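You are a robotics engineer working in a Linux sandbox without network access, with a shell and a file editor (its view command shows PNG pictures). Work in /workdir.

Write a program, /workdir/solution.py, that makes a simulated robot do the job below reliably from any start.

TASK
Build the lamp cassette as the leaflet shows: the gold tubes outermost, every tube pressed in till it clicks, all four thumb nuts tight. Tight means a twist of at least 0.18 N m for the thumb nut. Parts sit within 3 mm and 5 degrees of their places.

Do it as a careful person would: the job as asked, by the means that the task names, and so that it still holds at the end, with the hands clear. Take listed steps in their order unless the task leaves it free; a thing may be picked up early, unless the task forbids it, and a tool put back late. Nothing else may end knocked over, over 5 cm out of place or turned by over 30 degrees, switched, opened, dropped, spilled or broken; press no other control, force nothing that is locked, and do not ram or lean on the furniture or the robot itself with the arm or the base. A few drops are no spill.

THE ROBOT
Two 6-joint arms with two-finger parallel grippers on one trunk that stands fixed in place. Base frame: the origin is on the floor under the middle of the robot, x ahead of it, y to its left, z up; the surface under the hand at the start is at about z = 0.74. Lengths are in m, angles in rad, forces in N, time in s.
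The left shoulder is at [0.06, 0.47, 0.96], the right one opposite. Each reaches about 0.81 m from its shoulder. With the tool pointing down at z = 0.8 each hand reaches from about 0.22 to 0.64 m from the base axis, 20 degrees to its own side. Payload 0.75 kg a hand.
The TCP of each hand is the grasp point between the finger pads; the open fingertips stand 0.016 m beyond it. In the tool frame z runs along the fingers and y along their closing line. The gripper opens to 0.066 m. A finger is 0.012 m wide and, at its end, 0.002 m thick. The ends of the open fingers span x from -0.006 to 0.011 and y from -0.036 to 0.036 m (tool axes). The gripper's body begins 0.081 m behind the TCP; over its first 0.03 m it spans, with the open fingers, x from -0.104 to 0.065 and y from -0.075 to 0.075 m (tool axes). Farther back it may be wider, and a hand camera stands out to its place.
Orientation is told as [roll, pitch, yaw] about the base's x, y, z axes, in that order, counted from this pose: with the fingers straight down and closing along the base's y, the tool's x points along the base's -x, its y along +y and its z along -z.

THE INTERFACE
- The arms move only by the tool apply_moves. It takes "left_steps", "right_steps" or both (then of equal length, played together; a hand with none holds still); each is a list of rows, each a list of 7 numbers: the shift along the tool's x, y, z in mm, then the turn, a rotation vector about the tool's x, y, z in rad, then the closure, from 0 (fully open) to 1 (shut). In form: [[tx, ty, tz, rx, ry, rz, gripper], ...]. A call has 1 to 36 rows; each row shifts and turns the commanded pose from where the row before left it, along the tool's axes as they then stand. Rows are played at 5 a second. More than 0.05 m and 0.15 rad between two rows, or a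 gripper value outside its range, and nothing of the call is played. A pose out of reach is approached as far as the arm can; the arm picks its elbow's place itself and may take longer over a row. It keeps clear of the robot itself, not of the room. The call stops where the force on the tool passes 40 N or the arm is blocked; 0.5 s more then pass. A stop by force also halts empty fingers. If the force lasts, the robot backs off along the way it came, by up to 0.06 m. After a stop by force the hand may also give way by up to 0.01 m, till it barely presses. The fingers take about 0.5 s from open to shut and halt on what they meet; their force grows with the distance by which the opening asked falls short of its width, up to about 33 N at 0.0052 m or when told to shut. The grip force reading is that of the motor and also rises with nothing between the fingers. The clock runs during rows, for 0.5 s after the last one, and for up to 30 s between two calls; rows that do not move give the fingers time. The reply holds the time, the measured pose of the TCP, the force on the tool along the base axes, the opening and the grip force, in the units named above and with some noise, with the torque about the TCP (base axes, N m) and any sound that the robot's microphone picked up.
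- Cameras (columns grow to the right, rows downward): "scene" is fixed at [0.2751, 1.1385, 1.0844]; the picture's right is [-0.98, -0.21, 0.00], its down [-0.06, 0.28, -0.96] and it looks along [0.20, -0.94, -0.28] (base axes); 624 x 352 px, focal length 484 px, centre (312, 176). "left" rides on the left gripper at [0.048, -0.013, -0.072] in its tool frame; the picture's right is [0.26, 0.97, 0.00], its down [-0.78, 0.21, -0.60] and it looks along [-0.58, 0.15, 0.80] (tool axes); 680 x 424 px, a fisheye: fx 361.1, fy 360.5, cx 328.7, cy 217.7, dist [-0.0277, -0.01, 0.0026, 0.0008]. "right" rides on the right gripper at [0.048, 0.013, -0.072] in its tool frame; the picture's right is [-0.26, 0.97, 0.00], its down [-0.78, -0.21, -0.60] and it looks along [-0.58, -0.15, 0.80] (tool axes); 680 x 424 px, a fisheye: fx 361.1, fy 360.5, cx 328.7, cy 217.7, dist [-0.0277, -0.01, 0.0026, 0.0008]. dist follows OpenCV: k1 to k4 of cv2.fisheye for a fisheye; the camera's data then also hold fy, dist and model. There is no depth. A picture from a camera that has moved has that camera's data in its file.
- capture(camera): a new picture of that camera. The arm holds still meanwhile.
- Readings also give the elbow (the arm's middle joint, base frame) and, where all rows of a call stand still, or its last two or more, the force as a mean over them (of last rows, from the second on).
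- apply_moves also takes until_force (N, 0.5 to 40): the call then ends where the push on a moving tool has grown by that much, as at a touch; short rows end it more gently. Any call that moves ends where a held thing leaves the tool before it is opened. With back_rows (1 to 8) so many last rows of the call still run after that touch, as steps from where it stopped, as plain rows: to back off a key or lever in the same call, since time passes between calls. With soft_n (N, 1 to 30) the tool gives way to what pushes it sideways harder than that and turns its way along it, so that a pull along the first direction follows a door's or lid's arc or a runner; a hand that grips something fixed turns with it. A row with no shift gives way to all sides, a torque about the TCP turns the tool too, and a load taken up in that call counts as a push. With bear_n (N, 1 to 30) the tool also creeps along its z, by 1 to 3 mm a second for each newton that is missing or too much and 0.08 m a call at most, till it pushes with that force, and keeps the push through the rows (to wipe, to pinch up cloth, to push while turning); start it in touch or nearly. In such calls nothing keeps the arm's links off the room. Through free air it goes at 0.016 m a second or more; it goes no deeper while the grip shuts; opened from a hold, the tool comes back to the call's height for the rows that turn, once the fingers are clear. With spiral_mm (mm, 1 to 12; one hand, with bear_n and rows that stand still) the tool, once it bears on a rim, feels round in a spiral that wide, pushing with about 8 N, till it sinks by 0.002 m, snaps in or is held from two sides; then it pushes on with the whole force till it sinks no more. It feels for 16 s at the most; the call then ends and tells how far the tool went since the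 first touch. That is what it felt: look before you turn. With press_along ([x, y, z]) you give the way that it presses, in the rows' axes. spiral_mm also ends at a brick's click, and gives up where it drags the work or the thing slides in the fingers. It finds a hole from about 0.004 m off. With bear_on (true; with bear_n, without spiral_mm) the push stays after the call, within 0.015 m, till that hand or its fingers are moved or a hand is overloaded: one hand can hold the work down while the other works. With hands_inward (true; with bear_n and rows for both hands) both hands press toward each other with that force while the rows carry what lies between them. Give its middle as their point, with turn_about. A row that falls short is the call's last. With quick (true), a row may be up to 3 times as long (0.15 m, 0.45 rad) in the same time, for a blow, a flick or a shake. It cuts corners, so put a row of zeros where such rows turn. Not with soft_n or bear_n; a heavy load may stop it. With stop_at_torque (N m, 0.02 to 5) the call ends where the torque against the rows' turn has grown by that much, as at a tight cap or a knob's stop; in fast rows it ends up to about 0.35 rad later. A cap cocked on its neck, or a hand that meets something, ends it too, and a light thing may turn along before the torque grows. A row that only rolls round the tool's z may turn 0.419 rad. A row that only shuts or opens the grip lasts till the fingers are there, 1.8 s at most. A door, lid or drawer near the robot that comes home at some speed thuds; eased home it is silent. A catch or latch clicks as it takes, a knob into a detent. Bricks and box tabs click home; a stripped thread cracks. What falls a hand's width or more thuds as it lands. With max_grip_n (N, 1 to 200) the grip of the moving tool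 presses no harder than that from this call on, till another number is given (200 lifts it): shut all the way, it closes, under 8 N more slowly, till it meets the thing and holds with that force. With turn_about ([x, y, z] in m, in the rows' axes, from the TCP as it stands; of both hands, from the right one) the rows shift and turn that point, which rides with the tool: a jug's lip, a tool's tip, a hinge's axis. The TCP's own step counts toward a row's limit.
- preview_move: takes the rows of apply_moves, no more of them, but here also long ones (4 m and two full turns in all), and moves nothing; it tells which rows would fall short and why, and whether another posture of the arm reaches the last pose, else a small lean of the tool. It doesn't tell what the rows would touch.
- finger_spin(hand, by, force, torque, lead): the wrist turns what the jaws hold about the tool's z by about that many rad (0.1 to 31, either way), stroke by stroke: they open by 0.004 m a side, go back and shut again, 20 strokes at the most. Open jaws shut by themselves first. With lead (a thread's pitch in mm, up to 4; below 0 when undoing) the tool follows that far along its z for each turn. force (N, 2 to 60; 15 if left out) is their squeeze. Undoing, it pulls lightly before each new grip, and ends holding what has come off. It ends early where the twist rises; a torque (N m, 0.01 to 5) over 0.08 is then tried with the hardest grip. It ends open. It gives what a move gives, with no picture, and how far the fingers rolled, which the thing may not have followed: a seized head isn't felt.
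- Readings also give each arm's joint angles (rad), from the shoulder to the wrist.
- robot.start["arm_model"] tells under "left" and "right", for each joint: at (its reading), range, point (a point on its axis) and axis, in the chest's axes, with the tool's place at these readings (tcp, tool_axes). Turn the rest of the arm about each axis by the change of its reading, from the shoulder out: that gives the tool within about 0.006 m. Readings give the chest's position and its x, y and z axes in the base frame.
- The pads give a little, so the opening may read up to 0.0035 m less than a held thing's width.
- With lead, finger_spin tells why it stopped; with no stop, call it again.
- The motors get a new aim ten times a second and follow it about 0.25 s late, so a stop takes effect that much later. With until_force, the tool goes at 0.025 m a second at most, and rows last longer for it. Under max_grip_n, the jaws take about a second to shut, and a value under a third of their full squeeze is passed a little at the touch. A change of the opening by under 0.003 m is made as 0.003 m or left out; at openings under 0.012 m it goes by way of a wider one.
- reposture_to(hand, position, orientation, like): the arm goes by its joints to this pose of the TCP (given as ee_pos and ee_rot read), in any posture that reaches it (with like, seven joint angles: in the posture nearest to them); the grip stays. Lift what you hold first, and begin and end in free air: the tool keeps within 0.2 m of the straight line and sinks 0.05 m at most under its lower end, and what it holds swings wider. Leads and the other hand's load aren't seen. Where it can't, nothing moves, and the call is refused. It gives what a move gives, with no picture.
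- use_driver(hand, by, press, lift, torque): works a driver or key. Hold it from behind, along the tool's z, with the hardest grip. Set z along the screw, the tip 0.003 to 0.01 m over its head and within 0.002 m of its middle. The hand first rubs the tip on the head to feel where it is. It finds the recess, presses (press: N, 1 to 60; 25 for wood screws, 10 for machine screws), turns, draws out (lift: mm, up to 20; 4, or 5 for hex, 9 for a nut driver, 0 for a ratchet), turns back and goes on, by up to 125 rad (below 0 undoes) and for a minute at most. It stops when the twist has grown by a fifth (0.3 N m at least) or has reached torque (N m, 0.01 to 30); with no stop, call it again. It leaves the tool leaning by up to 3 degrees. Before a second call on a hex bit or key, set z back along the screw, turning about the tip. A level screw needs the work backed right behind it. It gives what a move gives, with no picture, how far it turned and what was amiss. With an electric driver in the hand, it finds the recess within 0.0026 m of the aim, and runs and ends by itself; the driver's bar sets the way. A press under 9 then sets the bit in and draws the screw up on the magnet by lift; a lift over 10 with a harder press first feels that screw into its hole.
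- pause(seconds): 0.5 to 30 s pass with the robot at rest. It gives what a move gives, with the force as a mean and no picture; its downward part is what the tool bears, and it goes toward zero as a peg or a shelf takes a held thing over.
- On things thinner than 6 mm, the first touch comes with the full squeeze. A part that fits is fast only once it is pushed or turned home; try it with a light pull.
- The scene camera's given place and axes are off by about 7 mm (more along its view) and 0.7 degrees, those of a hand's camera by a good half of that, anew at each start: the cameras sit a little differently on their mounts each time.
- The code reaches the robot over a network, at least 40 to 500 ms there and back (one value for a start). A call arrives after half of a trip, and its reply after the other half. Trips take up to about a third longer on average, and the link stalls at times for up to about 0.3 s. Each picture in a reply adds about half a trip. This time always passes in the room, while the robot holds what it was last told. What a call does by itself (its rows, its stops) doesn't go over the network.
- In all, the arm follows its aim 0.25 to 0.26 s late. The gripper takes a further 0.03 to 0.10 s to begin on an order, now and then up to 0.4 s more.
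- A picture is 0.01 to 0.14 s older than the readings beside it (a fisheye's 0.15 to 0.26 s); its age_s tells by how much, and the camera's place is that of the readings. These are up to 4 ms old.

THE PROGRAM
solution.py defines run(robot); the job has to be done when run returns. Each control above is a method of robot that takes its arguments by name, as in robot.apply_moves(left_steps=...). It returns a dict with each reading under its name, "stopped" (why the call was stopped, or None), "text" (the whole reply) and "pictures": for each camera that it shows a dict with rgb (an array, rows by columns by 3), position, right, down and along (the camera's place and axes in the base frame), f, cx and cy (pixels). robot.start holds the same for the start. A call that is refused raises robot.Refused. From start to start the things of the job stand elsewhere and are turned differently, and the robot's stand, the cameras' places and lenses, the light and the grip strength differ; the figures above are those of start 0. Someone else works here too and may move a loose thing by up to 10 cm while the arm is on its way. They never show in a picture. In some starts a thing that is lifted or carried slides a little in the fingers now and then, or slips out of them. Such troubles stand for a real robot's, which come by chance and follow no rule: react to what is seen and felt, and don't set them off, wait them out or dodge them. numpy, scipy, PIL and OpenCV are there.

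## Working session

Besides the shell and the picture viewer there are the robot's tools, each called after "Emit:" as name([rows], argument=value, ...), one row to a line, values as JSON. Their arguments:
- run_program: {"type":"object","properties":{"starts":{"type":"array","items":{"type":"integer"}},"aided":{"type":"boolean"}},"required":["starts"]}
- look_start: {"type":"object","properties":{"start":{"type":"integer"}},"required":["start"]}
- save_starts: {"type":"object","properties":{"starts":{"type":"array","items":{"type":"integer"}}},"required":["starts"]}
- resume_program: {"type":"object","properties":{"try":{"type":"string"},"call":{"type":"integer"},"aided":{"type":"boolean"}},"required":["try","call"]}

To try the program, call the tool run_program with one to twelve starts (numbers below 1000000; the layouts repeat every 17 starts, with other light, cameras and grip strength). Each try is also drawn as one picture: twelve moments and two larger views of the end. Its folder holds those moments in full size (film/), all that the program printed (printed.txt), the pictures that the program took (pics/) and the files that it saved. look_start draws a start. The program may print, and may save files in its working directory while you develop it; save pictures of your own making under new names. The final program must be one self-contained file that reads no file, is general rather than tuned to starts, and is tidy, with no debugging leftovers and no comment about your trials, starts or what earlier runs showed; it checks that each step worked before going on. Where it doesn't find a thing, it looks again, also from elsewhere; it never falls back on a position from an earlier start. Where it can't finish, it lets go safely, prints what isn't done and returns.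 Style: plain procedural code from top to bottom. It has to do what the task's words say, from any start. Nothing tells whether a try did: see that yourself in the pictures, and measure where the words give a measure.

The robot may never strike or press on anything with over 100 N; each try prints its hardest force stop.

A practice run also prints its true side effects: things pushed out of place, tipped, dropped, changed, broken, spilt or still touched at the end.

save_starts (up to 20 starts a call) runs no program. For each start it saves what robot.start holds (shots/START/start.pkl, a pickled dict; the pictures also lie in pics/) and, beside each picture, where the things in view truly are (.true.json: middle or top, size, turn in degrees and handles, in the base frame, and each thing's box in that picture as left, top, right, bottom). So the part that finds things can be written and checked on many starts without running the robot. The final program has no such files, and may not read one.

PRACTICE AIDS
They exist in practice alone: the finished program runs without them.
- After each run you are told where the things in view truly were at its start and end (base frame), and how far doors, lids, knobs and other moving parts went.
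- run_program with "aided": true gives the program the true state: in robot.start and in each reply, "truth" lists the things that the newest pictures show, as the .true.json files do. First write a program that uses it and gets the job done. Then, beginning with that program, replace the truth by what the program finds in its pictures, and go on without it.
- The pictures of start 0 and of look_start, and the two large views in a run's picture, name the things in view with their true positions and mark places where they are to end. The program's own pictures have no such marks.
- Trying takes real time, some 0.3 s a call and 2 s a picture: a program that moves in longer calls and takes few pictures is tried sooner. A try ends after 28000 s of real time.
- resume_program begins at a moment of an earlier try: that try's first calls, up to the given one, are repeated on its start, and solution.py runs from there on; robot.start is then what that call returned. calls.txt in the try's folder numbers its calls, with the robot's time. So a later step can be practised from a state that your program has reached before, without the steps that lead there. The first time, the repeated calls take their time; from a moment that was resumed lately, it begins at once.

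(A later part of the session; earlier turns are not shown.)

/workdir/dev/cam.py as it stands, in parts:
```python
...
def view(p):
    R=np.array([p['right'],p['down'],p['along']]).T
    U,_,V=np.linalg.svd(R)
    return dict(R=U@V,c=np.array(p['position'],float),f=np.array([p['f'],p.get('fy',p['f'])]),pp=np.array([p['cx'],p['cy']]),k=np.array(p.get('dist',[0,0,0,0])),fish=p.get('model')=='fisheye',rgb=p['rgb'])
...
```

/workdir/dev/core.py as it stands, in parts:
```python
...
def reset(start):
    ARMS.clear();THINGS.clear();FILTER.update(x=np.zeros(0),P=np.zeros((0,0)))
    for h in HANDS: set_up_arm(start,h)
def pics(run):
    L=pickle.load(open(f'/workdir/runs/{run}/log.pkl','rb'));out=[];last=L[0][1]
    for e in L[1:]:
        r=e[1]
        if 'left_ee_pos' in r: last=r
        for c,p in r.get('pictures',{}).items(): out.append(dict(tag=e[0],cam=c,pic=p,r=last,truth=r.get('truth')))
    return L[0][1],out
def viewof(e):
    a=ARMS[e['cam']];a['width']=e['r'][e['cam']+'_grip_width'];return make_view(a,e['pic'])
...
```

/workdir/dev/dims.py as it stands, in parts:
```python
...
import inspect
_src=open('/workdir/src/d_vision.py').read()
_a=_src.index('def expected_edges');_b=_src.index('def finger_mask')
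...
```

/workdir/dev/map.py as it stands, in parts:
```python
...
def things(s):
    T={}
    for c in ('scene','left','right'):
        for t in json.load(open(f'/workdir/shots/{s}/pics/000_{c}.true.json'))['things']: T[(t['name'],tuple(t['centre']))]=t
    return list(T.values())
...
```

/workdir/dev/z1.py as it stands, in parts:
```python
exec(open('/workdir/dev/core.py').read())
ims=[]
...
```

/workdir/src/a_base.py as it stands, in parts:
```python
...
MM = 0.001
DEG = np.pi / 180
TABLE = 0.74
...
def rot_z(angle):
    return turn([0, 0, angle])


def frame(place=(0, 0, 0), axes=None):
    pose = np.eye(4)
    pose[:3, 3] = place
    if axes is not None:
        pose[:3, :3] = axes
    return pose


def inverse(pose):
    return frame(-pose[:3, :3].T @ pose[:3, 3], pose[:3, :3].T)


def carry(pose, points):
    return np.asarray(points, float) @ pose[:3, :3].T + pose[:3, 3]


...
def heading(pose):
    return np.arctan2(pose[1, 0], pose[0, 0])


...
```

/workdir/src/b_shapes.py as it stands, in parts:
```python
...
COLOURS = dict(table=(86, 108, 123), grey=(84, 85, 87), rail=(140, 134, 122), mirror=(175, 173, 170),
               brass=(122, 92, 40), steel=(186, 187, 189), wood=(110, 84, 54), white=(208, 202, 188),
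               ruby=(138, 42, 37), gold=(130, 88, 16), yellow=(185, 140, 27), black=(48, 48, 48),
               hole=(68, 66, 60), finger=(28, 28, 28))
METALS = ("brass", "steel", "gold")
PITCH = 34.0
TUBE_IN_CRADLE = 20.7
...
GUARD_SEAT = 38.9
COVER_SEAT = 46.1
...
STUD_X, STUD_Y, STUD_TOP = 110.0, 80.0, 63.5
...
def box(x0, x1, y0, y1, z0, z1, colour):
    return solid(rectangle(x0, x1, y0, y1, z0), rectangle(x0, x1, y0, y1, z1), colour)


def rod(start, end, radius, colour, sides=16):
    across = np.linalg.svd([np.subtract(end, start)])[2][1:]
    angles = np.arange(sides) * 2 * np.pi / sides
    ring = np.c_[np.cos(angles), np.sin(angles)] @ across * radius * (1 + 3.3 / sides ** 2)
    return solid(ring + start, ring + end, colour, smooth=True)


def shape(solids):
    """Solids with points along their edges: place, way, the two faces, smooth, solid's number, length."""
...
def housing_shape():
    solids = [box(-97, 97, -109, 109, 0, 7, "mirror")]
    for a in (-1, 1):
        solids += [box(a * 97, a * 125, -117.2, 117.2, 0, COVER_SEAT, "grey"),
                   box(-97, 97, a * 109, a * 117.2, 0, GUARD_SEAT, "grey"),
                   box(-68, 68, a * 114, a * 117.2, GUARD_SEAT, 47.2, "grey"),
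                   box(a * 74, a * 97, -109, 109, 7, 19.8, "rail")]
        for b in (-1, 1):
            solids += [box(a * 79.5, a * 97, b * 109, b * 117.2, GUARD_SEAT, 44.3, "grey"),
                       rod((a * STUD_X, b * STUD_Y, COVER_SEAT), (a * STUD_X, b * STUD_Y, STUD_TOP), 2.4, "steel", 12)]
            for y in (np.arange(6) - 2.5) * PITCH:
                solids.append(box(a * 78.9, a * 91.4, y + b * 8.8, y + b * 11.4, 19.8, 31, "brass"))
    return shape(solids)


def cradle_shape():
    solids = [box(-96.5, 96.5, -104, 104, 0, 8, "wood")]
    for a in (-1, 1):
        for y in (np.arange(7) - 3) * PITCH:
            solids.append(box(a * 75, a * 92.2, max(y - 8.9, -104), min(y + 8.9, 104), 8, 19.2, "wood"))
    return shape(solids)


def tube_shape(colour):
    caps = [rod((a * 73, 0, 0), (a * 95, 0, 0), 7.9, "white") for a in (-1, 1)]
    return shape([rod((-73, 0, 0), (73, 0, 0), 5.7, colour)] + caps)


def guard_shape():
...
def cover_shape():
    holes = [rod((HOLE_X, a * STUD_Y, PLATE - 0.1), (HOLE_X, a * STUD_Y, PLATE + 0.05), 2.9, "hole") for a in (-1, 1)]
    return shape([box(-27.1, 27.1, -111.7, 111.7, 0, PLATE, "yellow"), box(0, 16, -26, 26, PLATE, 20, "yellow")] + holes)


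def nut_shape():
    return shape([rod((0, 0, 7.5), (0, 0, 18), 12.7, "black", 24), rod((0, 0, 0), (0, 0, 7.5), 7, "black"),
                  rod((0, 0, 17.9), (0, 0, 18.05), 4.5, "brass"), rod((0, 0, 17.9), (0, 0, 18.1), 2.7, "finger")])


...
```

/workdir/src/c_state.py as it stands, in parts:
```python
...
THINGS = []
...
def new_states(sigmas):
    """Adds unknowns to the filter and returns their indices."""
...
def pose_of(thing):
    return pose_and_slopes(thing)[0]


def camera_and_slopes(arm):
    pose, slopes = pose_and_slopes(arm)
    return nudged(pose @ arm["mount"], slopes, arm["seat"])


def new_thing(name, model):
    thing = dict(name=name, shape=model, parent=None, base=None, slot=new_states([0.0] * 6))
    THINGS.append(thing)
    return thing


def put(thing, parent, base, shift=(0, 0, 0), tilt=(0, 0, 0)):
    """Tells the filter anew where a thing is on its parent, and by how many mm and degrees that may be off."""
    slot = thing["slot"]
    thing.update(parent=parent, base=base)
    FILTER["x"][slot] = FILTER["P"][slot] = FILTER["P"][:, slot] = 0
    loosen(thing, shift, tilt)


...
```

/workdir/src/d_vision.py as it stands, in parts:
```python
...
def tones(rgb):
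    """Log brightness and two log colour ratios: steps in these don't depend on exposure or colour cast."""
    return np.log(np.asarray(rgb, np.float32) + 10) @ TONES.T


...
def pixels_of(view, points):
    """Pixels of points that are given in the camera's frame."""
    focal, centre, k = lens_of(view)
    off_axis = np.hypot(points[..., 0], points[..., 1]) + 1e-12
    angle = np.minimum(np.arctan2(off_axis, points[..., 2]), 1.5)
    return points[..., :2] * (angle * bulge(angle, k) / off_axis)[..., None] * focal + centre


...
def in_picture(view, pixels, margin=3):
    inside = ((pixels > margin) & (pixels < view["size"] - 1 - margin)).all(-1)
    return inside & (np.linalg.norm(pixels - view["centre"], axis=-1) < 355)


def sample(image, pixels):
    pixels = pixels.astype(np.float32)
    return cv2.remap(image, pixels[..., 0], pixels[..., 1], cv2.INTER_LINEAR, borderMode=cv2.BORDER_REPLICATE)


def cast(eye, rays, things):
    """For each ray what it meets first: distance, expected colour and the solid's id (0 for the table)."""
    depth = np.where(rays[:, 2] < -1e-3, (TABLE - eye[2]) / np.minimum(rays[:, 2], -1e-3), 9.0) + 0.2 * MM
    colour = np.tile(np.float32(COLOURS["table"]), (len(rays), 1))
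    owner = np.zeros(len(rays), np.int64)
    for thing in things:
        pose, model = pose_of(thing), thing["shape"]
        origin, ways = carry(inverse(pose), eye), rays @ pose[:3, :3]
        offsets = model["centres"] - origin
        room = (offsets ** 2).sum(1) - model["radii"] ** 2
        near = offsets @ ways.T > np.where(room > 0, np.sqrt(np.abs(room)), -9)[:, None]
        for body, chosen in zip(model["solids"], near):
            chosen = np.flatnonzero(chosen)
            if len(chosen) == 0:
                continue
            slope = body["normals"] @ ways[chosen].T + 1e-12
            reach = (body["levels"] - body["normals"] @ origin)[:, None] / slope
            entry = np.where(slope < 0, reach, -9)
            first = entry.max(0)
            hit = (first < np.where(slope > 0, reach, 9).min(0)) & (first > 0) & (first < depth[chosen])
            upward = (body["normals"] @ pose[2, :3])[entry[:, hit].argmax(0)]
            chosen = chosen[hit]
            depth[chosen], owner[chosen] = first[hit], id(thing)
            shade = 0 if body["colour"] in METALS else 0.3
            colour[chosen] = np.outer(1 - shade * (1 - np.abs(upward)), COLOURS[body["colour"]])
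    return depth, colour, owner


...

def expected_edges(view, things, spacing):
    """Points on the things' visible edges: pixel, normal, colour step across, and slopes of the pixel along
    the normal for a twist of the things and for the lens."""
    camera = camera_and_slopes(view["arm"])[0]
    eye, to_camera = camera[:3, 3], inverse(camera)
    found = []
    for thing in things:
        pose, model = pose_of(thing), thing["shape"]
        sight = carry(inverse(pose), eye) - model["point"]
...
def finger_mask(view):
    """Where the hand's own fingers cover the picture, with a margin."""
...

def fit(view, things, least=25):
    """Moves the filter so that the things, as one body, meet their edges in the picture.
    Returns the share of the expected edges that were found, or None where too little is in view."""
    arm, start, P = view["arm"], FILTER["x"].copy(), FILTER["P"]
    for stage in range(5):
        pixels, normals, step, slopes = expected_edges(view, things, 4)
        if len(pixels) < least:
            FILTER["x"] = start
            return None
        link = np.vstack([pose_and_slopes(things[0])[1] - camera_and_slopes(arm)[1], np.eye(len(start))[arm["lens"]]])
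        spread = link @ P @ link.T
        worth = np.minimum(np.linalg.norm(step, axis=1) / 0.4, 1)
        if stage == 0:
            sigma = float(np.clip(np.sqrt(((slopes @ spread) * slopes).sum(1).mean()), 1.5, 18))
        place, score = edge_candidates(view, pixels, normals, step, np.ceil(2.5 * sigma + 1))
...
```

View /workdir/v/o.png

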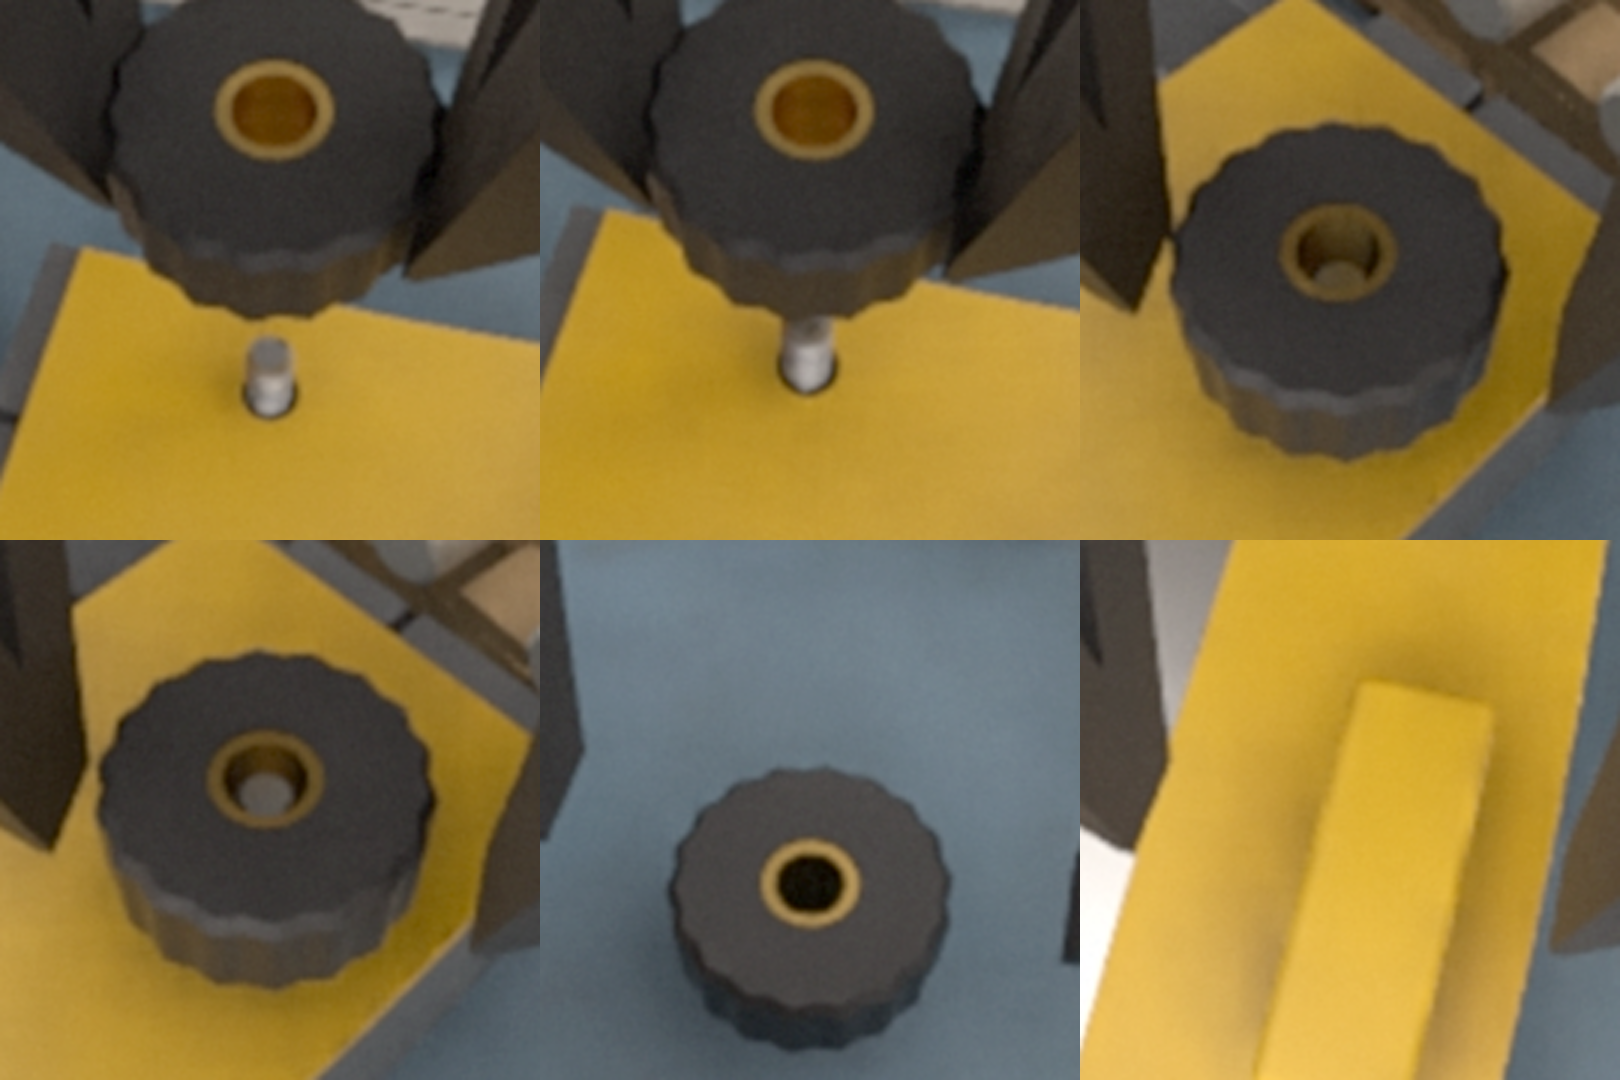

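```bash
cd /workdir && python3 - <<'EOF'
import re
p='src/b_shapes.py';s=open(p).read()
s=s.replace('''hole=(68, 66, 60), finger=(28, 28, 28))''','''hole=(68, 66, 60), bore=(50, 32, 12), finger=(28, 28, 28))''')
s=s.replace('''            solids += [box(a * 79.5, a * 97, b * 109, b * 117.2, GUARD_SEAT, 44.3, "grey"),
                       rod((a * STUD_X, b * STUD_Y, COVER_SEAT), (a * STUD_X, b * STUD_Y, STUD_TOP), 2.4, "steel", 12)]
''','''            solids.append(box(a * 79.5, a * 97, b * 109, b * 117.2, GUARD_SEAT, 44.3, "grey"))
''')
s=s.replace('''def cradle_shape():''','''def stud_shape():
    return shape([rod((0, 0, COVER_SEAT - STUD_TOP), (0, 0, 0), 2.4, "stud")])


def cradle_shape():''')
s=s.replace('steel=(186, 187, 189),','steel=(186, 187, 189), stud=(135, 132, 130),').replace('METALS = ("brass", "steel", "gold")','METALS = ("brass", "steel", "stud", "gold")')
s=s.replace('''rod((0, 0, 0), (0, 0, 7.5), 7, "black"),''','''rod((0, 0, 0), (0, 0, 7.5), 7, "brass"),''').replace('''rod((0, 0, 17.9), (0, 0, 18.1), 2.7, "finger")''','''rod((0, 0, 17.9), (0, 0, 18.1), 3.1, "bore")''').replace('(0, 0, 18), 12.7, "black", 24','(0, 0, 18), 12.6, "black", 24')
open(p,'w').write(s)
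p='src/d_vision.py';s=open(p).read()
s=s.replace('''            shade = 0 if body["colour"] in METALS else 0.3
            colour[chosen] = np.outer(1 - shade * (1 - np.abs(upward)), COLOURS[body["colour"]])
''','''            paint = np.array(COLOURS[body["colour"]])
            shade = 1 if body["colour"] in METALS else 0.7 * np.sqrt(paint / paint.max())
            colour[chosen] = paint * shade ** (1 - np.abs(upward))[:, None]
''')
s=s.replace('def fit(view, things, least=25):','def fit(view, things, spacing=4):').replace('expected_edges(view, things, 4)','expected_edges(view, things, spacing)').replace('len(pixels) < least','len(pixels) < 20')
open(p,'w').write(s)
p='src/c_state.py';s=open(p).read()
s=s.replace('''def new_thing(name, model):
    thing = dict(name=name, shape=model, parent=None, base=None, slot=new_states([0.0] * 6))
    THINGS.append(thing)
    return thing
''','''def new_thing(name, model, level=0.0, period=np.pi):
    """A part; level is the height in mm of what shows of it from above, period the turn after which it looks the same."""
    thing = dict(name=name, shape=model, level=level * MM, period=period, parent=None, base=None, slot=new_states([0.0] * 6))
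    THINGS.append(thing)
    return thing


def named(*names):
    return [thing for thing in THINGS if thing["name"] in names]


def family(thing):
    return [thing] + [other for other in THINGS if other["parent"] is thing]


def seen_from(holder, thing):
    return inverse(pose_of(holder)) @ pose_of(thing)
''')
open(p,'w').write(s)
EOF
cat > src/e_search.py <<'EOF'
# ---------------------------------------------------------------- finding the parts

BENCH = np.array([[0.1, -0.8], [0.8, 1.0]])
MAP_CELL = 5 * MM


def bench_grid(cell, level=0.0):
    x, y = np.meshgrid(*[np.arange(low, high, cell) for low, high in BENCH.T], indexing="ij")
    return np.stack([x, y, np.full_like(x, TABLE + level)], -1)


def top_view(view, grid):
    """The picture laid onto a level grid, in tones counted from the table's own; and the cells that it shows."""
    pixels = pixels_of(view, carry(inverse(camera_and_slopes(view["arm"])[0]), grid))
    shown = in_picture(view, pixels) & (sample(finger_mask(view), pixels) == 0)
    flat = tones(sample(view["rgb"], pixels)) - tones(COLOURS["table"])
    for width in (0.15, 0.08, 0.05):
        weight = np.exp(-0.5 * ((flat[shown] * [0.3, 1, 1] / width) ** 2).sum(1)) + 1e-9
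        flat -= weight @ flat[shown] / weight.sum()
    return flat * shown[..., None], shown


def bare_table(view):
    flat, shown = top_view(view, bench_grid(MAP_CELL))
    return shown & (np.linalg.norm(flat * [0.3, 1, 1], axis=2) < 0.09)


def contrast(flat):
    """Tones with weak steps faded out and strong ones cut to one size."""
    flat = flat * np.float32([0.7, 1, 1])
    size = np.linalg.norm(flat, axis=2, keepdims=True)
    return flat * size / (size ** 2 + 0.15 ** 2)


def portrait(thing, radius, cell):
    """How a thing and what it holds look from above, and a mask that takes in a rim of table."""
    size = 2 * int(radius / cell) + 1
    canvas = np.full((4 * size, 4 * size, 3), COLOURS["table"], np.float32)
    mask = np.zeros(canvas.shape[:2], np.float32)
    bodies = [(carry(np.eye(4) if part is thing else part["base"], body["corners"]), body["colour"])
              for part in family(thing) for body in part["shape"]["solids"]]
    for corners, colour in sorted(bodies, key=lambda body: body[0][:, 2].max()):
        outline = cv2.convexHull(np.int32(corners[:, 1::-1] * 4 / cell + 2 * size))
        cv2.fillConvexPoly(canvas, outline, COLOURS[colour])
        cv2.fillConvexPoly(mask, outline, 1)
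    mask = cv2.dilate(mask, cv2.getStructuringElement(cv2.MORPH_ELLIPSE, (25, 25)))
    canvas, mask = [cv2.resize(image, (size, size), interpolation=cv2.INTER_AREA) for image in (canvas, mask)]
    return contrast(tones(canvas) - tones(COLOURS["table"])), mask


def sightings(view, thing):
    """The poses on the table in which the thing is most like the picture, the best first."""
    model = thing["shape"]
    radius = np.linalg.norm(model["high"][:2])
    cell = np.clip(radius / 33, 2 * MM, 5 * MM)
    grid = bench_grid(cell, thing["level"])
    flat, shown = top_view(view, grid)
    left, top, width, height = cv2.boundingRect(shown.astype(np.uint8))
    if width == 0:
        return []
    grid, flat = grid[top:top + height, left:left + width], contrast(flat[top:top + height, left:left + width])
    look_alike, mask = portrait(thing, radius + 3 * cell, cell)
    half = len(mask) // 2
    flat = np.pad(flat, [(half, half), (half, half), (0, 0)])
    power = (flat ** 2).sum(2)
    yaws = np.arange(0, np.pi if thing["period"] else 0.01, 5 * DEG)
    scores = []
    for yaw in yaws:
        spin = cv2.getRotationMatrix2D((half, half), yaw / DEG, 1)
        image, area = [cv2.warpAffine(image, spin, mask.shape) for image in (look_alike, mask)]
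        scores.append(2 * cv2.matchTemplate(flat, image, cv2.TM_CCORR)
                      / (cv2.matchTemplate(power, area, cv2.TM_CCORR) + (image ** 2).sum()))
    best, turned = np.max(scores, 0), yaws[np.argmax(scores, 0)]
    peaks = np.argwhere((best == cv2.dilate(best, np.ones((half | 1, half | 1), np.uint8))) & (best > 0.4))
    peaks = sorted(map(tuple, peaks), key=lambda peak: -best[peak])
    return [(best[peak],frame(grid[peak] - [0, 0, thing["level"]], rot_z(turned[peak]))) for peak in peaks]
EOF
cat > dev/s1.py <<'EOF'
exec(open('/workdir/dev/core.py').read())
sys.path.insert(0,'dev');import map as M
def make():
    H=new_thing('housing',housing_shape(),24);C=new_thing('cradle',cradle_shape(),16);G=new_thing('guard',guard_shape(),4)
    for k in range(6): put(new_thing('ruby',tube_shape('ruby'),8),C,frame(np.array([0,(k-2.5)*PITCH,TUBE_IN_CRADLE])*MM),(1,0.3,0.2),(0,0.1,0.2))
    return H,C,G,new_thing('cover',cover_shape(),3,2*np.pi),new_thing('nut',nut_shape(),13,0)
for s in sys.argv[1:]:
    st,P=pics('009_start'+s);reset(st);K=make();T=M.things(int(s));print('start',s)
    for th in K:
        o=[];t0=time.time()
        for i,e in enumerate(P):
            v=viewof(e)
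            for sc,p in sightings(v,th)[:6]:
                d=min((np.linalg.norm(p[:2,3]-t['centre'][:2]),t['yaw']) for t in T if th['name'] in t['name'])
                dy=(heading(p)/DEG-d[1]+90)%180-90
                o.append('%d:%.2f%s'%(i,sc,'(%.0f,%.0f)'%(d[0]/MM,dy if th['period'] else 0) if d[0]<0.07 else 'X'))
        print('  %-8s %.1fs'%(th['name'],time.time()-t0),' '.join(o))
EOF
python3 dev/s1.py 12 0 3
```

```text
start 12
  housing  1.5s 0:0.75X 0:0.43X 1:0.77X 1:0.55X 2:0.81X 2:0.80X 3:0.77(36,-81) 3:0.69X 3:0.61X 3:0.53X 3:0.43X 4:0.75X 4:0.71(13,-86) 4:0.68X 4:0.44X 5:0.72X 5:0.71X 5:0.68X 5:0.59X 5:0.41X 6:0.75X 6:0.61X 6:0.40X
  cradle   1.8s 0:0.83X 0:0.78X 0:0.58X 0:0.55X 0:0.42X 1:0.85X 1:0.85X 1:0.67X 1:0.57X 1:0.46X 2:0.86X 2:0.85X 2:0.84X 2:0.58X 3:0.78X 3:0.77X 3:0.75X 3:0.73X 3:0.58X 4:0.88X 4:0.77(60,25) 4:0.73X 4:0.60X 5:0.91(14,5) 5:0.89X 5:0.63X 6:0.90X 6:0.79X 6:0.65X 6:0.55X
  guard    1.9s 0:0.64(8,0) 0:0.44X 0:0.42X 0:0.41X 1:0.41(11,-5) 1:0.40X 2:0.42X 2:0.41X 3:0.56(2,5) 3:0.43X 3:0.41X 3:0.41X 4:0.42X 4:0.41X 4:0.41X
  cover    3.0s 0:0.84X 0:0.82X 0:0.82X 0:0.79X 0:0.70X 0:0.67X 1:0.97(9,-2) 1:0.85X 1:0.83X 1:0.82X 1:0.82X 1:0.77X 2:0.87X 2:0.86X 2:0.86X 2:0.85X 2:0.85X 2:0.84X 3:0.87X 3:0.85X 3:0.84X 3:0.84X 3:0.80X 3:0.79X 4:0.85X 4:0.85X 4:0.85X 4:0.84X 4:0.83X 4:0.83X 5:0.95(4,8) 5:0.86X 5:0.85X 5:0.85X 5:0.84X 5:0.84X 6:0.95(25,3) 6:0.87X 6:0.85X 6:0.85X 6:0.85X 6:0.84X
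  nut      0.7s 0:0.76X 0:0.75X 0:0.73X 0:0.70X 0:0.70X 0:0.70X 1:0.72X 1:0.70X 1:0.68X 1:0.68X 1:0.68X 1:0.67X 2:0.73X 2:0.69X 2:0.69X 2:0.69X 2:0.68X 2:0.68X 3:0.78(60,0) 3:0.77(53,0) 3:0.77(42,0) 3:0.76X 3:0.71X 3:0.70X 4:0.81(36,0) 4:0.80(42,0) 4:0.69X 4:0.68X 4:0.68X 4:0.67X 5:0.86(12,0) 5:0.85(14,0) 5:0.81(8,0) 5:0.71X 5:0.68X 5:0.68X 6:0.82(21,0) 6:0.79(23,0) 6:0.67X 6:0.67X 6:0.67X 6:0.65X
start 0
  housing  1.5s 0:0.67X 0:0.64X 0:0.53X 0:0.52X 1:0.77X 1:0.48X 2:0.81X 2:0.68X 3:0.80(22,-5) 3:0.71X 3:0.55X 4:0.69X 4:0.64X 4:0.60X 5:0.75X 5:0.55X 5:0.54X 5:0.43X 6:0.78X 6:0.77X
  cradle   1.8s 0:0.82X 0:0.68X 0:0.65X 0:0.45X 1:0.84X 1:0.60X 2:0.86X 2:0.82X 3:0.79X 3:0.73X 3:0.72X 3:0.70X 3:0.70X 4:0.91(15,-6) 4:0.87X 4:0.74X 4:0.44X 5:0.88X 5:0.87X 5:0.74X 5:0.48X 5:0.41X 5:0.41(42,9) 6:0.89X 6:0.89X 6:0.88X 6:0.47X
  guard    1.9s 0:0.47(21,-3) 0:0.40X 1:0.54(17,-3) 1:0.41X 1:0.41X 2:0.42X 3:0.44X 6:0.40X
  cover    2.9s 0:0.84X 0:0.84X 0:0.83X 0:0.82X 0:0.82X 0:0.67X 1:0.84X 1:0.84X 1:0.82X 1:0.73(31,-1) 1:0.70X 1:0.53X 2:0.98(20,-1) 2:0.86X 2:0.85X 2:0.85X 2:0.84X 2:0.84X 3:0.86X 3:0.85X 3:0.82X 3:0.81X 3:0.79X 3:0.71X 4:0.85X 4:0.85X 4:0.84X 4:0.84X 4:0.80X 4:0.72(21,-6) 5:0.96(34,-6) 5:0.87X 5:0.85X 5:0.85X 5:0.84X 5:0.84X 6:0.90(37,-1) 6:0.89X 6:0.86X 6:0.86X 6:0.86X 6:0.86X
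  nut      0.7s 0:0.84(11,0) 0:0.79(9,0) 0:0.78(8,0) 0:0.73(37,0) 0:0.72X 0:0.71X 1:0.78(16,0) 1:0.71X 1:0.71X 1:0.71X 1:0.70X 1:0.69X 2:0.75X 2:0.73X 2:0.71X 2:0.69X 2:0.69X 2:0.68X 3:0.89(18,0) 3:0.85(17,0) 3:0.74(23,0) 3:0.74(37,0) 3:0.71X 3:0.71X 4:0.89(16,0) 4:0.87(19,0) 4:0.79(29,0) 4:0.76(9,0) 4:0.71X 4:0.71X 5:0.86(16,0) 5:0.80(26,0) 5:0.78(30,0) 5:0.72X 5:0.72X 5:0.71X 6:0.78(26,0) 6:0.75(38,0) 6:0.72X 6:0.71X 6:0.70X 6:0.70X
start 3
  housing  1.5s 0:0.67X 0:0.65X 0:0.63X 0:0.54X 1:0.80X 1:0.47X 2:0.83X 2:0.70X 3:0.78(25,-90) 3:0.69X 3:0.67X 3:0.51X 4:0.76X 4:0.68X 4:0.59X 5:0.74X 5:0.57X 5:0.45X 6:0.77X 6:0.76X
  cradle   1.8s 0:0.81X 0:0.70X 0:0.69X 0:0.61X 0:0.46X 1:0.84X 1:0.68X 1:0.64X 1:0.47X 2:0.86X 2:0.83X 3:0.82X 3:0.77X 3:0.77X 3:0.69X 3:0.66X 3:0.66X 4:0.89(23,0) 4:0.88X 4:0.74X 4:0.40X 5:0.88X 5:0.88X 5:0.78(67,-5) 5:0.57X 6:0.90X 6:0.89X 6:0.88X 6:0.42X
  guard    1.9s 0:0.50(47,-3) 0:0.41X 1:0.43X 2:0.44X 3:0.43X 3:0.40X 4:0.42X
  cover    2.8s 0:0.84X 0:0.84X 0:0.83X 0:0.83X 0:0.82X 0:0.78X 1:0.85(38,-2) 1:0.85X 1:0.84X 1:0.82X 1:0.74X 1:0.72X 2:0.95(12,-7) 2:0.89X 2:0.87X 2:0.86X 2:0.85X 2:0.83X 3:0.87X 3:0.86X 3:0.85X 3:0.84X 3:0.84X 3:0.82X 4:0.86X 4:0.85X 4:0.85X 4:0.85X 4:0.84X 4:0.84X 5:0.97(20,3) 5:0.86X 5:0.86X 5:0.86X 5:0.85X 5:0.85X 6:0.88X 6:0.86X 6:0.86X 6:0.86X 6:0.85X 6:0.85X
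  nut      0.6s 0:0.78(52,0) 0:0.76(20,0) 0:0.72X 0:0.71X 0:0.70(57,0) 0:0.69X 1:0.71X 1:0.70X 1:0.69X 1:0.69X 1:0.68X 1:0.68X 2:0.72X 2:0.70X 2:0.70X 2:0.69X 2:0.69X 2:0.69X 3:0.82(19,0) 3:0.81(25,0) 3:0.80(25,0) 3:0.80(27,0) 3:0.73(40,0) 3:0.68X 4:0.89(18,0) 4:0.82(28,0) 4:0.72(61,0) 4:0.69X 4:0.67X 4:0.67X 5:0.84(20,0) 5:0.84(19,0) 5:0.79(26,0) 5:0.67X 5:0.67X 5:0.67X 6:0.80(24,0) 6:0.76(50,0) 6:0.68X 6:0.67(64,0) 6:0.67X 6:0.67X
```

```bash
cd /workdir && cat > src/e_search.py <<'EOF'
# ---------------------------------------------------------------- finding the parts

BENCH = np.array([[0.1, -0.8], [0.8, 1.0]])
MAP_CELL = 5 * MM


def bench_grid(cell, level=0.0):
    x, y = np.meshgrid(*[np.arange(low, high, cell) for low, high in BENCH.T], indexing="ij")
    return np.stack([x, y, np.full_like(x, TABLE + level)], -1)


def likeness(shades, colour):
    """How well tones agree with one of the known colours, from 0 to 1."""
    wanted = tones(COLOURS[colour])
    chroma = 0.05 + 0.2 * np.linalg.norm(wanted[1:])
    spread = np.float32([0.3 if colour in METALS + ("mirror",) else 0.17, chroma, chroma])
    return np.exp(-0.5 * (((shades - wanted) / spread) ** 2).sum(-1))


def top_view(view, grid):
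    """The picture's tones laid onto a level grid, balanced so that the table has its own; and the cells it shows."""
    pixels = pixels_of(view, carry(inverse(camera_and_slopes(view["arm"])[0]), grid))
    shown = in_picture(view, pixels) & (sample(finger_mask(view), pixels) == 0)
    shades = tones(sample(view["rgb"], pixels))
    for power in (0.3, 1, 1):
        weight = likeness(shades[shown], "table") ** power
        shades -= weight @ (shades[shown] - tones(COLOURS["table"])) / (weight.sum() + 1e-6)
    return shades, shown


def bare_table(view):
    shades, shown = top_view(view, bench_grid(MAP_CELL))
    return shown & (likeness(shades, "table") > 0.3)


def portrait(thing, half, cell):
    """Where each colour shows when a thing and what it holds are seen from above, with a rim of table round them."""
    size, names = 2 * half + 1, list(COLOURS)
    canvas = np.full((4 * size, 4 * size), len(names), np.uint8)
    bodies = [(carry(np.eye(4) if part is thing else part["base"], body["corners"]), body["colour"])
              for part in family(thing) for body in part["shape"]["solids"]]
    for corners, colour in sorted(bodies, key=lambda body: body[0][:, 2].max()):
        cv2.fillConvexPoly(canvas, cv2.convexHull(np.int32(corners[:, 1::-1] * 4 / cell + 2 * size)), names.index(colour))
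    outside = canvas == len(names)
    distance = cv2.distanceTransform(outside.astype(np.uint8), cv2.DIST_L2, 3)
    canvas[(distance > 3) & (distance < 16)] = names.index("table")
    return {names[k]: cv2.resize(np.float32(canvas == k), (size, size), interpolation=cv2.INTER_AREA)
            for k in np.unique(canvas) if k < len(names)}


def sightings(view, thing):
    """The poses on the table in which the thing is most like the picture, the best first."""
    radius = np.linalg.norm(thing["shape"]["high"][:2])
    cell = np.clip(radius / 33, 2 * MM, 5 * MM)
    half = int(radius / cell) + 4
    grid = bench_grid(cell, thing["level"])
    shades, shown = top_view(view, grid)
    left, top, width, height = cv2.boundingRect(shown.astype(np.uint8))
    if width == 0:
        return []
    window = np.s_[top:top + height, left:left + width]
    yaws = np.arange(0, thing["period"] + 0.01, 5 * DEG)
    scores, total = np.zeros((len(yaws), height, width)), 0
    for colour, area in portrait(thing, half, cell).items():
        found = np.pad(likeness(shades[window], colour) * shown[window], half)
        weight = np.sqrt(area.sum())
        total += weight
        for score, yaw in zip(scores, yaws):
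            turned = cv2.warpAffine(area, cv2.getRotationMatrix2D((half, half), yaw / DEG, 1), area.shape)
            score += weight * np.log(0.02 + cv2.matchTemplate(found, turned / turned.sum(), cv2.TM_CCORR))
    scores, poses = np.exp(scores / total), []
    while len(poses) < 8 and scores.max() > 0.15:
        k, i, j = np.unravel_index(scores.argmax(), scores.shape)
        poses.append((scores.max(),frame(grid[window][i, j] - [0, 0, thing["level"]], rot_z(yaws[k]))))
        alike = np.cos((yaws - yaws[k]) * 2 * np.pi / (thing["period"] or 1)) > 0
        scores[alike, max(i - half // 2, 0):i + half // 2 + 1, max(j - half // 2, 0):j + half // 2 + 1] = 0
    return poses
EOF
python3 dev/s1.py 12 0 3
```

```text
start 12
  housing  0.9s 0:0.18X 0:0.18X 0:0.18X 0:0.17X 0:0.17X 0:0.16X 3:0.44(6,4) 3:0.35(49,-86) 3:0.33X 3:0.31X 3:0.28(52,49) 3:0.26(65,-86) 4:0.31(25,4) 4:0.26X 4:0.25(34,79) 4:0.24X 4:0.23X 4:0.21X 5:0.18X 5:0.18X 5:0.17X 5:0.16X 5:0.15X
  cradle   0.9s 4:0.29(25,5) 4:0.22X 4:0.19X 4:0.18(27,55) 4:0.17(52,-80) 4:0.16X 5:0.35(14,5) 5:0.26(68,-5) 5:0.22(12,-85) 5:0.21X 5:0.19X 5:0.18X 6:0.17X 6:0.16X
  guard    0.8s 0:0.63(8,0) 0:0.43X 0:0.42X 0:0.38(25,85) 0:0.36(2,-50) 0:0.34X 1:0.31X 1:0.29X 1:0.27X 1:0.27X 1:0.27X 1:0.26X 2:0.16X 2:0.15X 3:0.40X 3:0.35X 3:0.35X 3:0.34X 3:0.34X 3:0.34X 4:0.32X 4:0.30X 4:0.28X 4:0.28X 4:0.28X 4:0.25X 5:0.22X 5:0.21X 5:0.20X 5:0.20X 5:0.19X 5:0.19X 6:0.21X 6:0.20X 6:0.19X 6:0.18X 6:0.18X 6:0.18X
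  cover    2.6s 0:0.20X 0:0.20X 0:0.18(36,-7) 0:0.17(36,-2) 0:0.17X 0:0.17X 1:0.40(9,-2) 1:0.39(9,-2) 1:0.31X 1:0.30X 1:0.27X 1:0.26X 2:0.34(42,-12) 2:0.33(34,-12) 2:0.31X 2:0.30X 2:0.28(69,-47) 2:0.26(68,-52) 3:0.26X 3:0.25X 3:0.25X 3:0.24X 3:0.24X 3:0.23X 4:0.16X 5:0.47(8,8) 5:0.46(8,8) 5:0.39X 5:0.39X 5:0.37(59,3) 5:0.37(59,3) 6:0.35(28,3) 6:0.33(25,3) 6:0.31(45,3) 6:0.31(48,3) 6:0.28X 6:0.27X
  nut      0.6s 0:0.23X 0:0.23X 0:0.18X 0:0.18X 0:0.18X 0:0.18X 1:0.16X 1:0.16X 1:0.16X 1:0.16X 1:0.16X 1:0.15X 2:0.16X 2:0.16X 2:0.16X 2:0.16X 2:0.16X 2:0.16X 3:0.31(42,0) 3:0.31(60,0) 3:0.30(53,0) 3:0.24X 3:0.22X 3:0.21(54,0) 4:0.39(42,0) 4:0.39(35,0) 4:0.23X 4:0.22(47,0) 4:0.22X 4:0.22X 5:0.56(12,0) 5:0.52(14,0) 5:0.50(8,0) 5:0.23(30,0) 5:0.23(27,0) 5:0.23X 6:0.52(21,0) 6:0.44(23,0) 6:0.22(7,0) 6:0.21(16,0) 6:0.21(5,0) 6:0.20X
start 0
  housing  0.9s 0:0.31X 0:0.31(11,0) 0:0.26(66,50) 0:0.26X 0:0.24X 0:0.23X 1:0.16X 1:0.15X 1:0.15X 3:0.41(12,-5) 3:0.35(13,85) 3:0.31X 3:0.26X 3:0.26X 3:0.25X 4:0.22X 4:0.21X 4:0.19X 4:0.17X 4:0.16X 6:0.25X 6:0.25X 6:0.24X 6:0.23X 6:0.23X 6:0.22X
  cradle   0.9s 3:0.24(11,-6) 3:0.21X 3:0.19X 3:0.18X 3:0.17X 3:0.17X 4:0.43(11,-6) 4:0.27X 4:0.25(31,74) 4:0.24X 4:0.24(25,-56) 4:0.19(65,49) 5:0.15(32,-6)
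  guard    0.9s 0:0.42(16,-3) 0:0.41X 0:0.39X 0:0.39X 0:0.39X 0:0.37X 1:0.52(17,-3) 1:0.40X 1:0.35(42,87) 1:0.33X 1:0.31X 1:0.30X 2:0.19X 2:0.19X 2:0.18X 2:0.18X 2:0.18X 2:0.18X 3:0.36X 3:0.34X 3:0.32X 3:0.31X 3:0.30X 3:0.30X 4:0.26X 4:0.26X 4:0.25X 4:0.23X 4:0.23X 4:0.23X 5:0.22X 5:0.21X 5:0.20X 5:0.20X 5:0.20X 5:0.19X 6:0.19X 6:0.19X 6:0.19X 6:0.19X 6:0.19X 6:0.18X
  cover    2.8s 0:0.19X 0:0.18X 0:0.18X 0:0.17X 0:0.15X 0:0.15X 1:0.28(40,-11) 1:0.26(34,-1) 1:0.24(36,-6) 1:0.23(42,-6) 1:0.21X 1:0.21X 2:0.42(20,-1) 2:0.42(20,-1) 2:0.36X 2:0.36X 2:0.33(51,-1) 2:0.33(51,-1) 4:0.40X 4:0.40X 4:0.34(33,-11) 4:0.34(33,-11) 4:0.28X 4:0.28X 5:0.45(34,-6) 5:0.45(34,-6) 5:0.35X 5:0.35X 5:0.31X 5:0.31X 6:0.33(45,-1) 6:0.33(41,-1) 6:0.26X 6:0.24X 6:0.23(70,-1) 6:0.23(70,-1)
  nut      0.6s 0:0.53(11,0) 0:0.41(9,0) 0:0.37(8,0) 0:0.23X 0:0.23X 0:0.22X 1:0.37(14,0) 1:0.23X 1:0.22X 1:0.22X 1:0.20(9,0) 1:0.20X 2:0.23X 2:0.23X 2:0.21X 2:0.20X 2:0.20X 2:0.19X 3:0.54(17,0) 3:0.53(18,0) 3:0.43(22,0) 3:0.33(36,0) 3:0.24(5,0) 3:0.23(21,0) 4:0.58(14,0) 4:0.51(19,0) 4:0.43(29,0) 4:0.23(10,0) 4:0.22(15,0) 4:0.22(29,0) 5:0.56(16,0) 5:0.48(26,0) 5:0.41(30,0) 5:0.22(30,0) 5:0.22(26,0) 5:0.21(16,0) 6:0.43(26,0) 6:0.29(37,0) 6:0.20(28,0) 6:0.19(10,0) 6:0.19(40,0) 6:0.19(33,0)
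start 3
  housing  0.9s 0:0.29(30,-5) 0:0.23(41,85) 0:0.23X 0:0.23X 0:0.23X 0:0.23X 1:0.16X 1:0.15X 1:0.15X 1:0.15X 3:0.48(15,0) 3:0.38(21,-90) 3:0.32X 3:0.26X 3:0.26X 3:0.26X 4:0.23X 4:0.23X 4:0.22X 4:0.19(11,0) 4:0.19X 4:0.19X 6:0.20X 6:0.19X 6:0.18X 6:0.18X 6:0.17X 6:0.16X
  cradle   1.0s 0:0.15(62,-5) 3:0.17(25,0) 4:0.42(22,0) 4:0.26X 4:0.25X 4:0.25(44,-75) 4:0.22(35,55) 4:0.20X 5:0.25(10,0) 5:0.17X 5:0.17X 5:0.17X 5:0.16(54,-65) 5:0.16X
  guard    0.9s 0:0.40(47,-8) 0:0.37X 0:0.36X 0:0.34(9,87) 0:0.34X 0:0.33X 1:0.48(36,-8) 1:0.36X 1:0.36(56,87) 1:0.33X 1:0.31X 1:0.30X 2:0.25X 2:0.25X 2:0.24X 2:0.23X 2:0.23X 2:0.21X 3:0.35X 3:0.34X 3:0.34X 3:0.33X 3:0.33X 3:0.32X 4:0.29X 4:0.28X 4:0.27X 4:0.26X 4:0.26X 4:0.26X 5:0.23X 5:0.23X 5:0.22X 5:0.21X 5:0.21X 5:0.20X 6:0.20X 6:0.20X 6:0.19X 6:0.19X 6:0.18X 6:0.18X
  cover    2.8s 0:0.18X 0:0.18X 0:0.17X 0:0.17X 0:0.17X 0:0.16X 1:0.33(32,-2) 1:0.31(38,-2) 1:0.25(36,-2) 1:0.25(61,-12) 1:0.24X 1:0.24X 2:0.57(12,-7) 2:0.52(12,-7) 2:0.42(62,8) 2:0.42(55,-2) 2:0.40X 2:0.40X 3:0.16X 4:0.37(61,13) 4:0.36(58,3) 4:0.33(19,3) 4:0.32(20,-2) 4:0.29X 4:0.29X 5:0.47(19,3) 5:0.44(20,3) 5:0.43X 5:0.39X 5:0.34(58,3) 5:0.33(61,3) 6:0.31(66,-7) 6:0.30(38,-12) 6:0.28X 6:0.27X 6:0.24(11,-12) 6:0.22X
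  nut      0.6s 0:0.32(54,0) 0:0.32(22,0) 0:0.24X 0:0.22X 0:0.22(57,0) 0:0.22X 1:0.24X 1:0.21X 1:0.20X 1:0.20X 1:0.20X 1:0.18X 2:0.19X 2:0.17X 2:0.17X 2:0.17X 2:0.17X 2:0.17X 3:0.48(19,0) 3:0.38(27,0) 3:0.37(25,0) 3:0.36(28,0) 3:0.25(40,0) 3:0.24X 4:0.59(18,0) 4:0.40(30,0) 4:0.25X 4:0.23(43,0) 4:0.22X 4:0.22X 5:0.54(19,0) 5:0.53(20,0) 5:0.46(24,0) 5:0.23(36,0) 5:0.22(32,0) 5:0.22(31,0) 6:0.40(24,0) 6:0.37(48,0) 6:0.20(7,0) 6:0.20(32,0) 6:0.19X 6:0.19(39,0)
```

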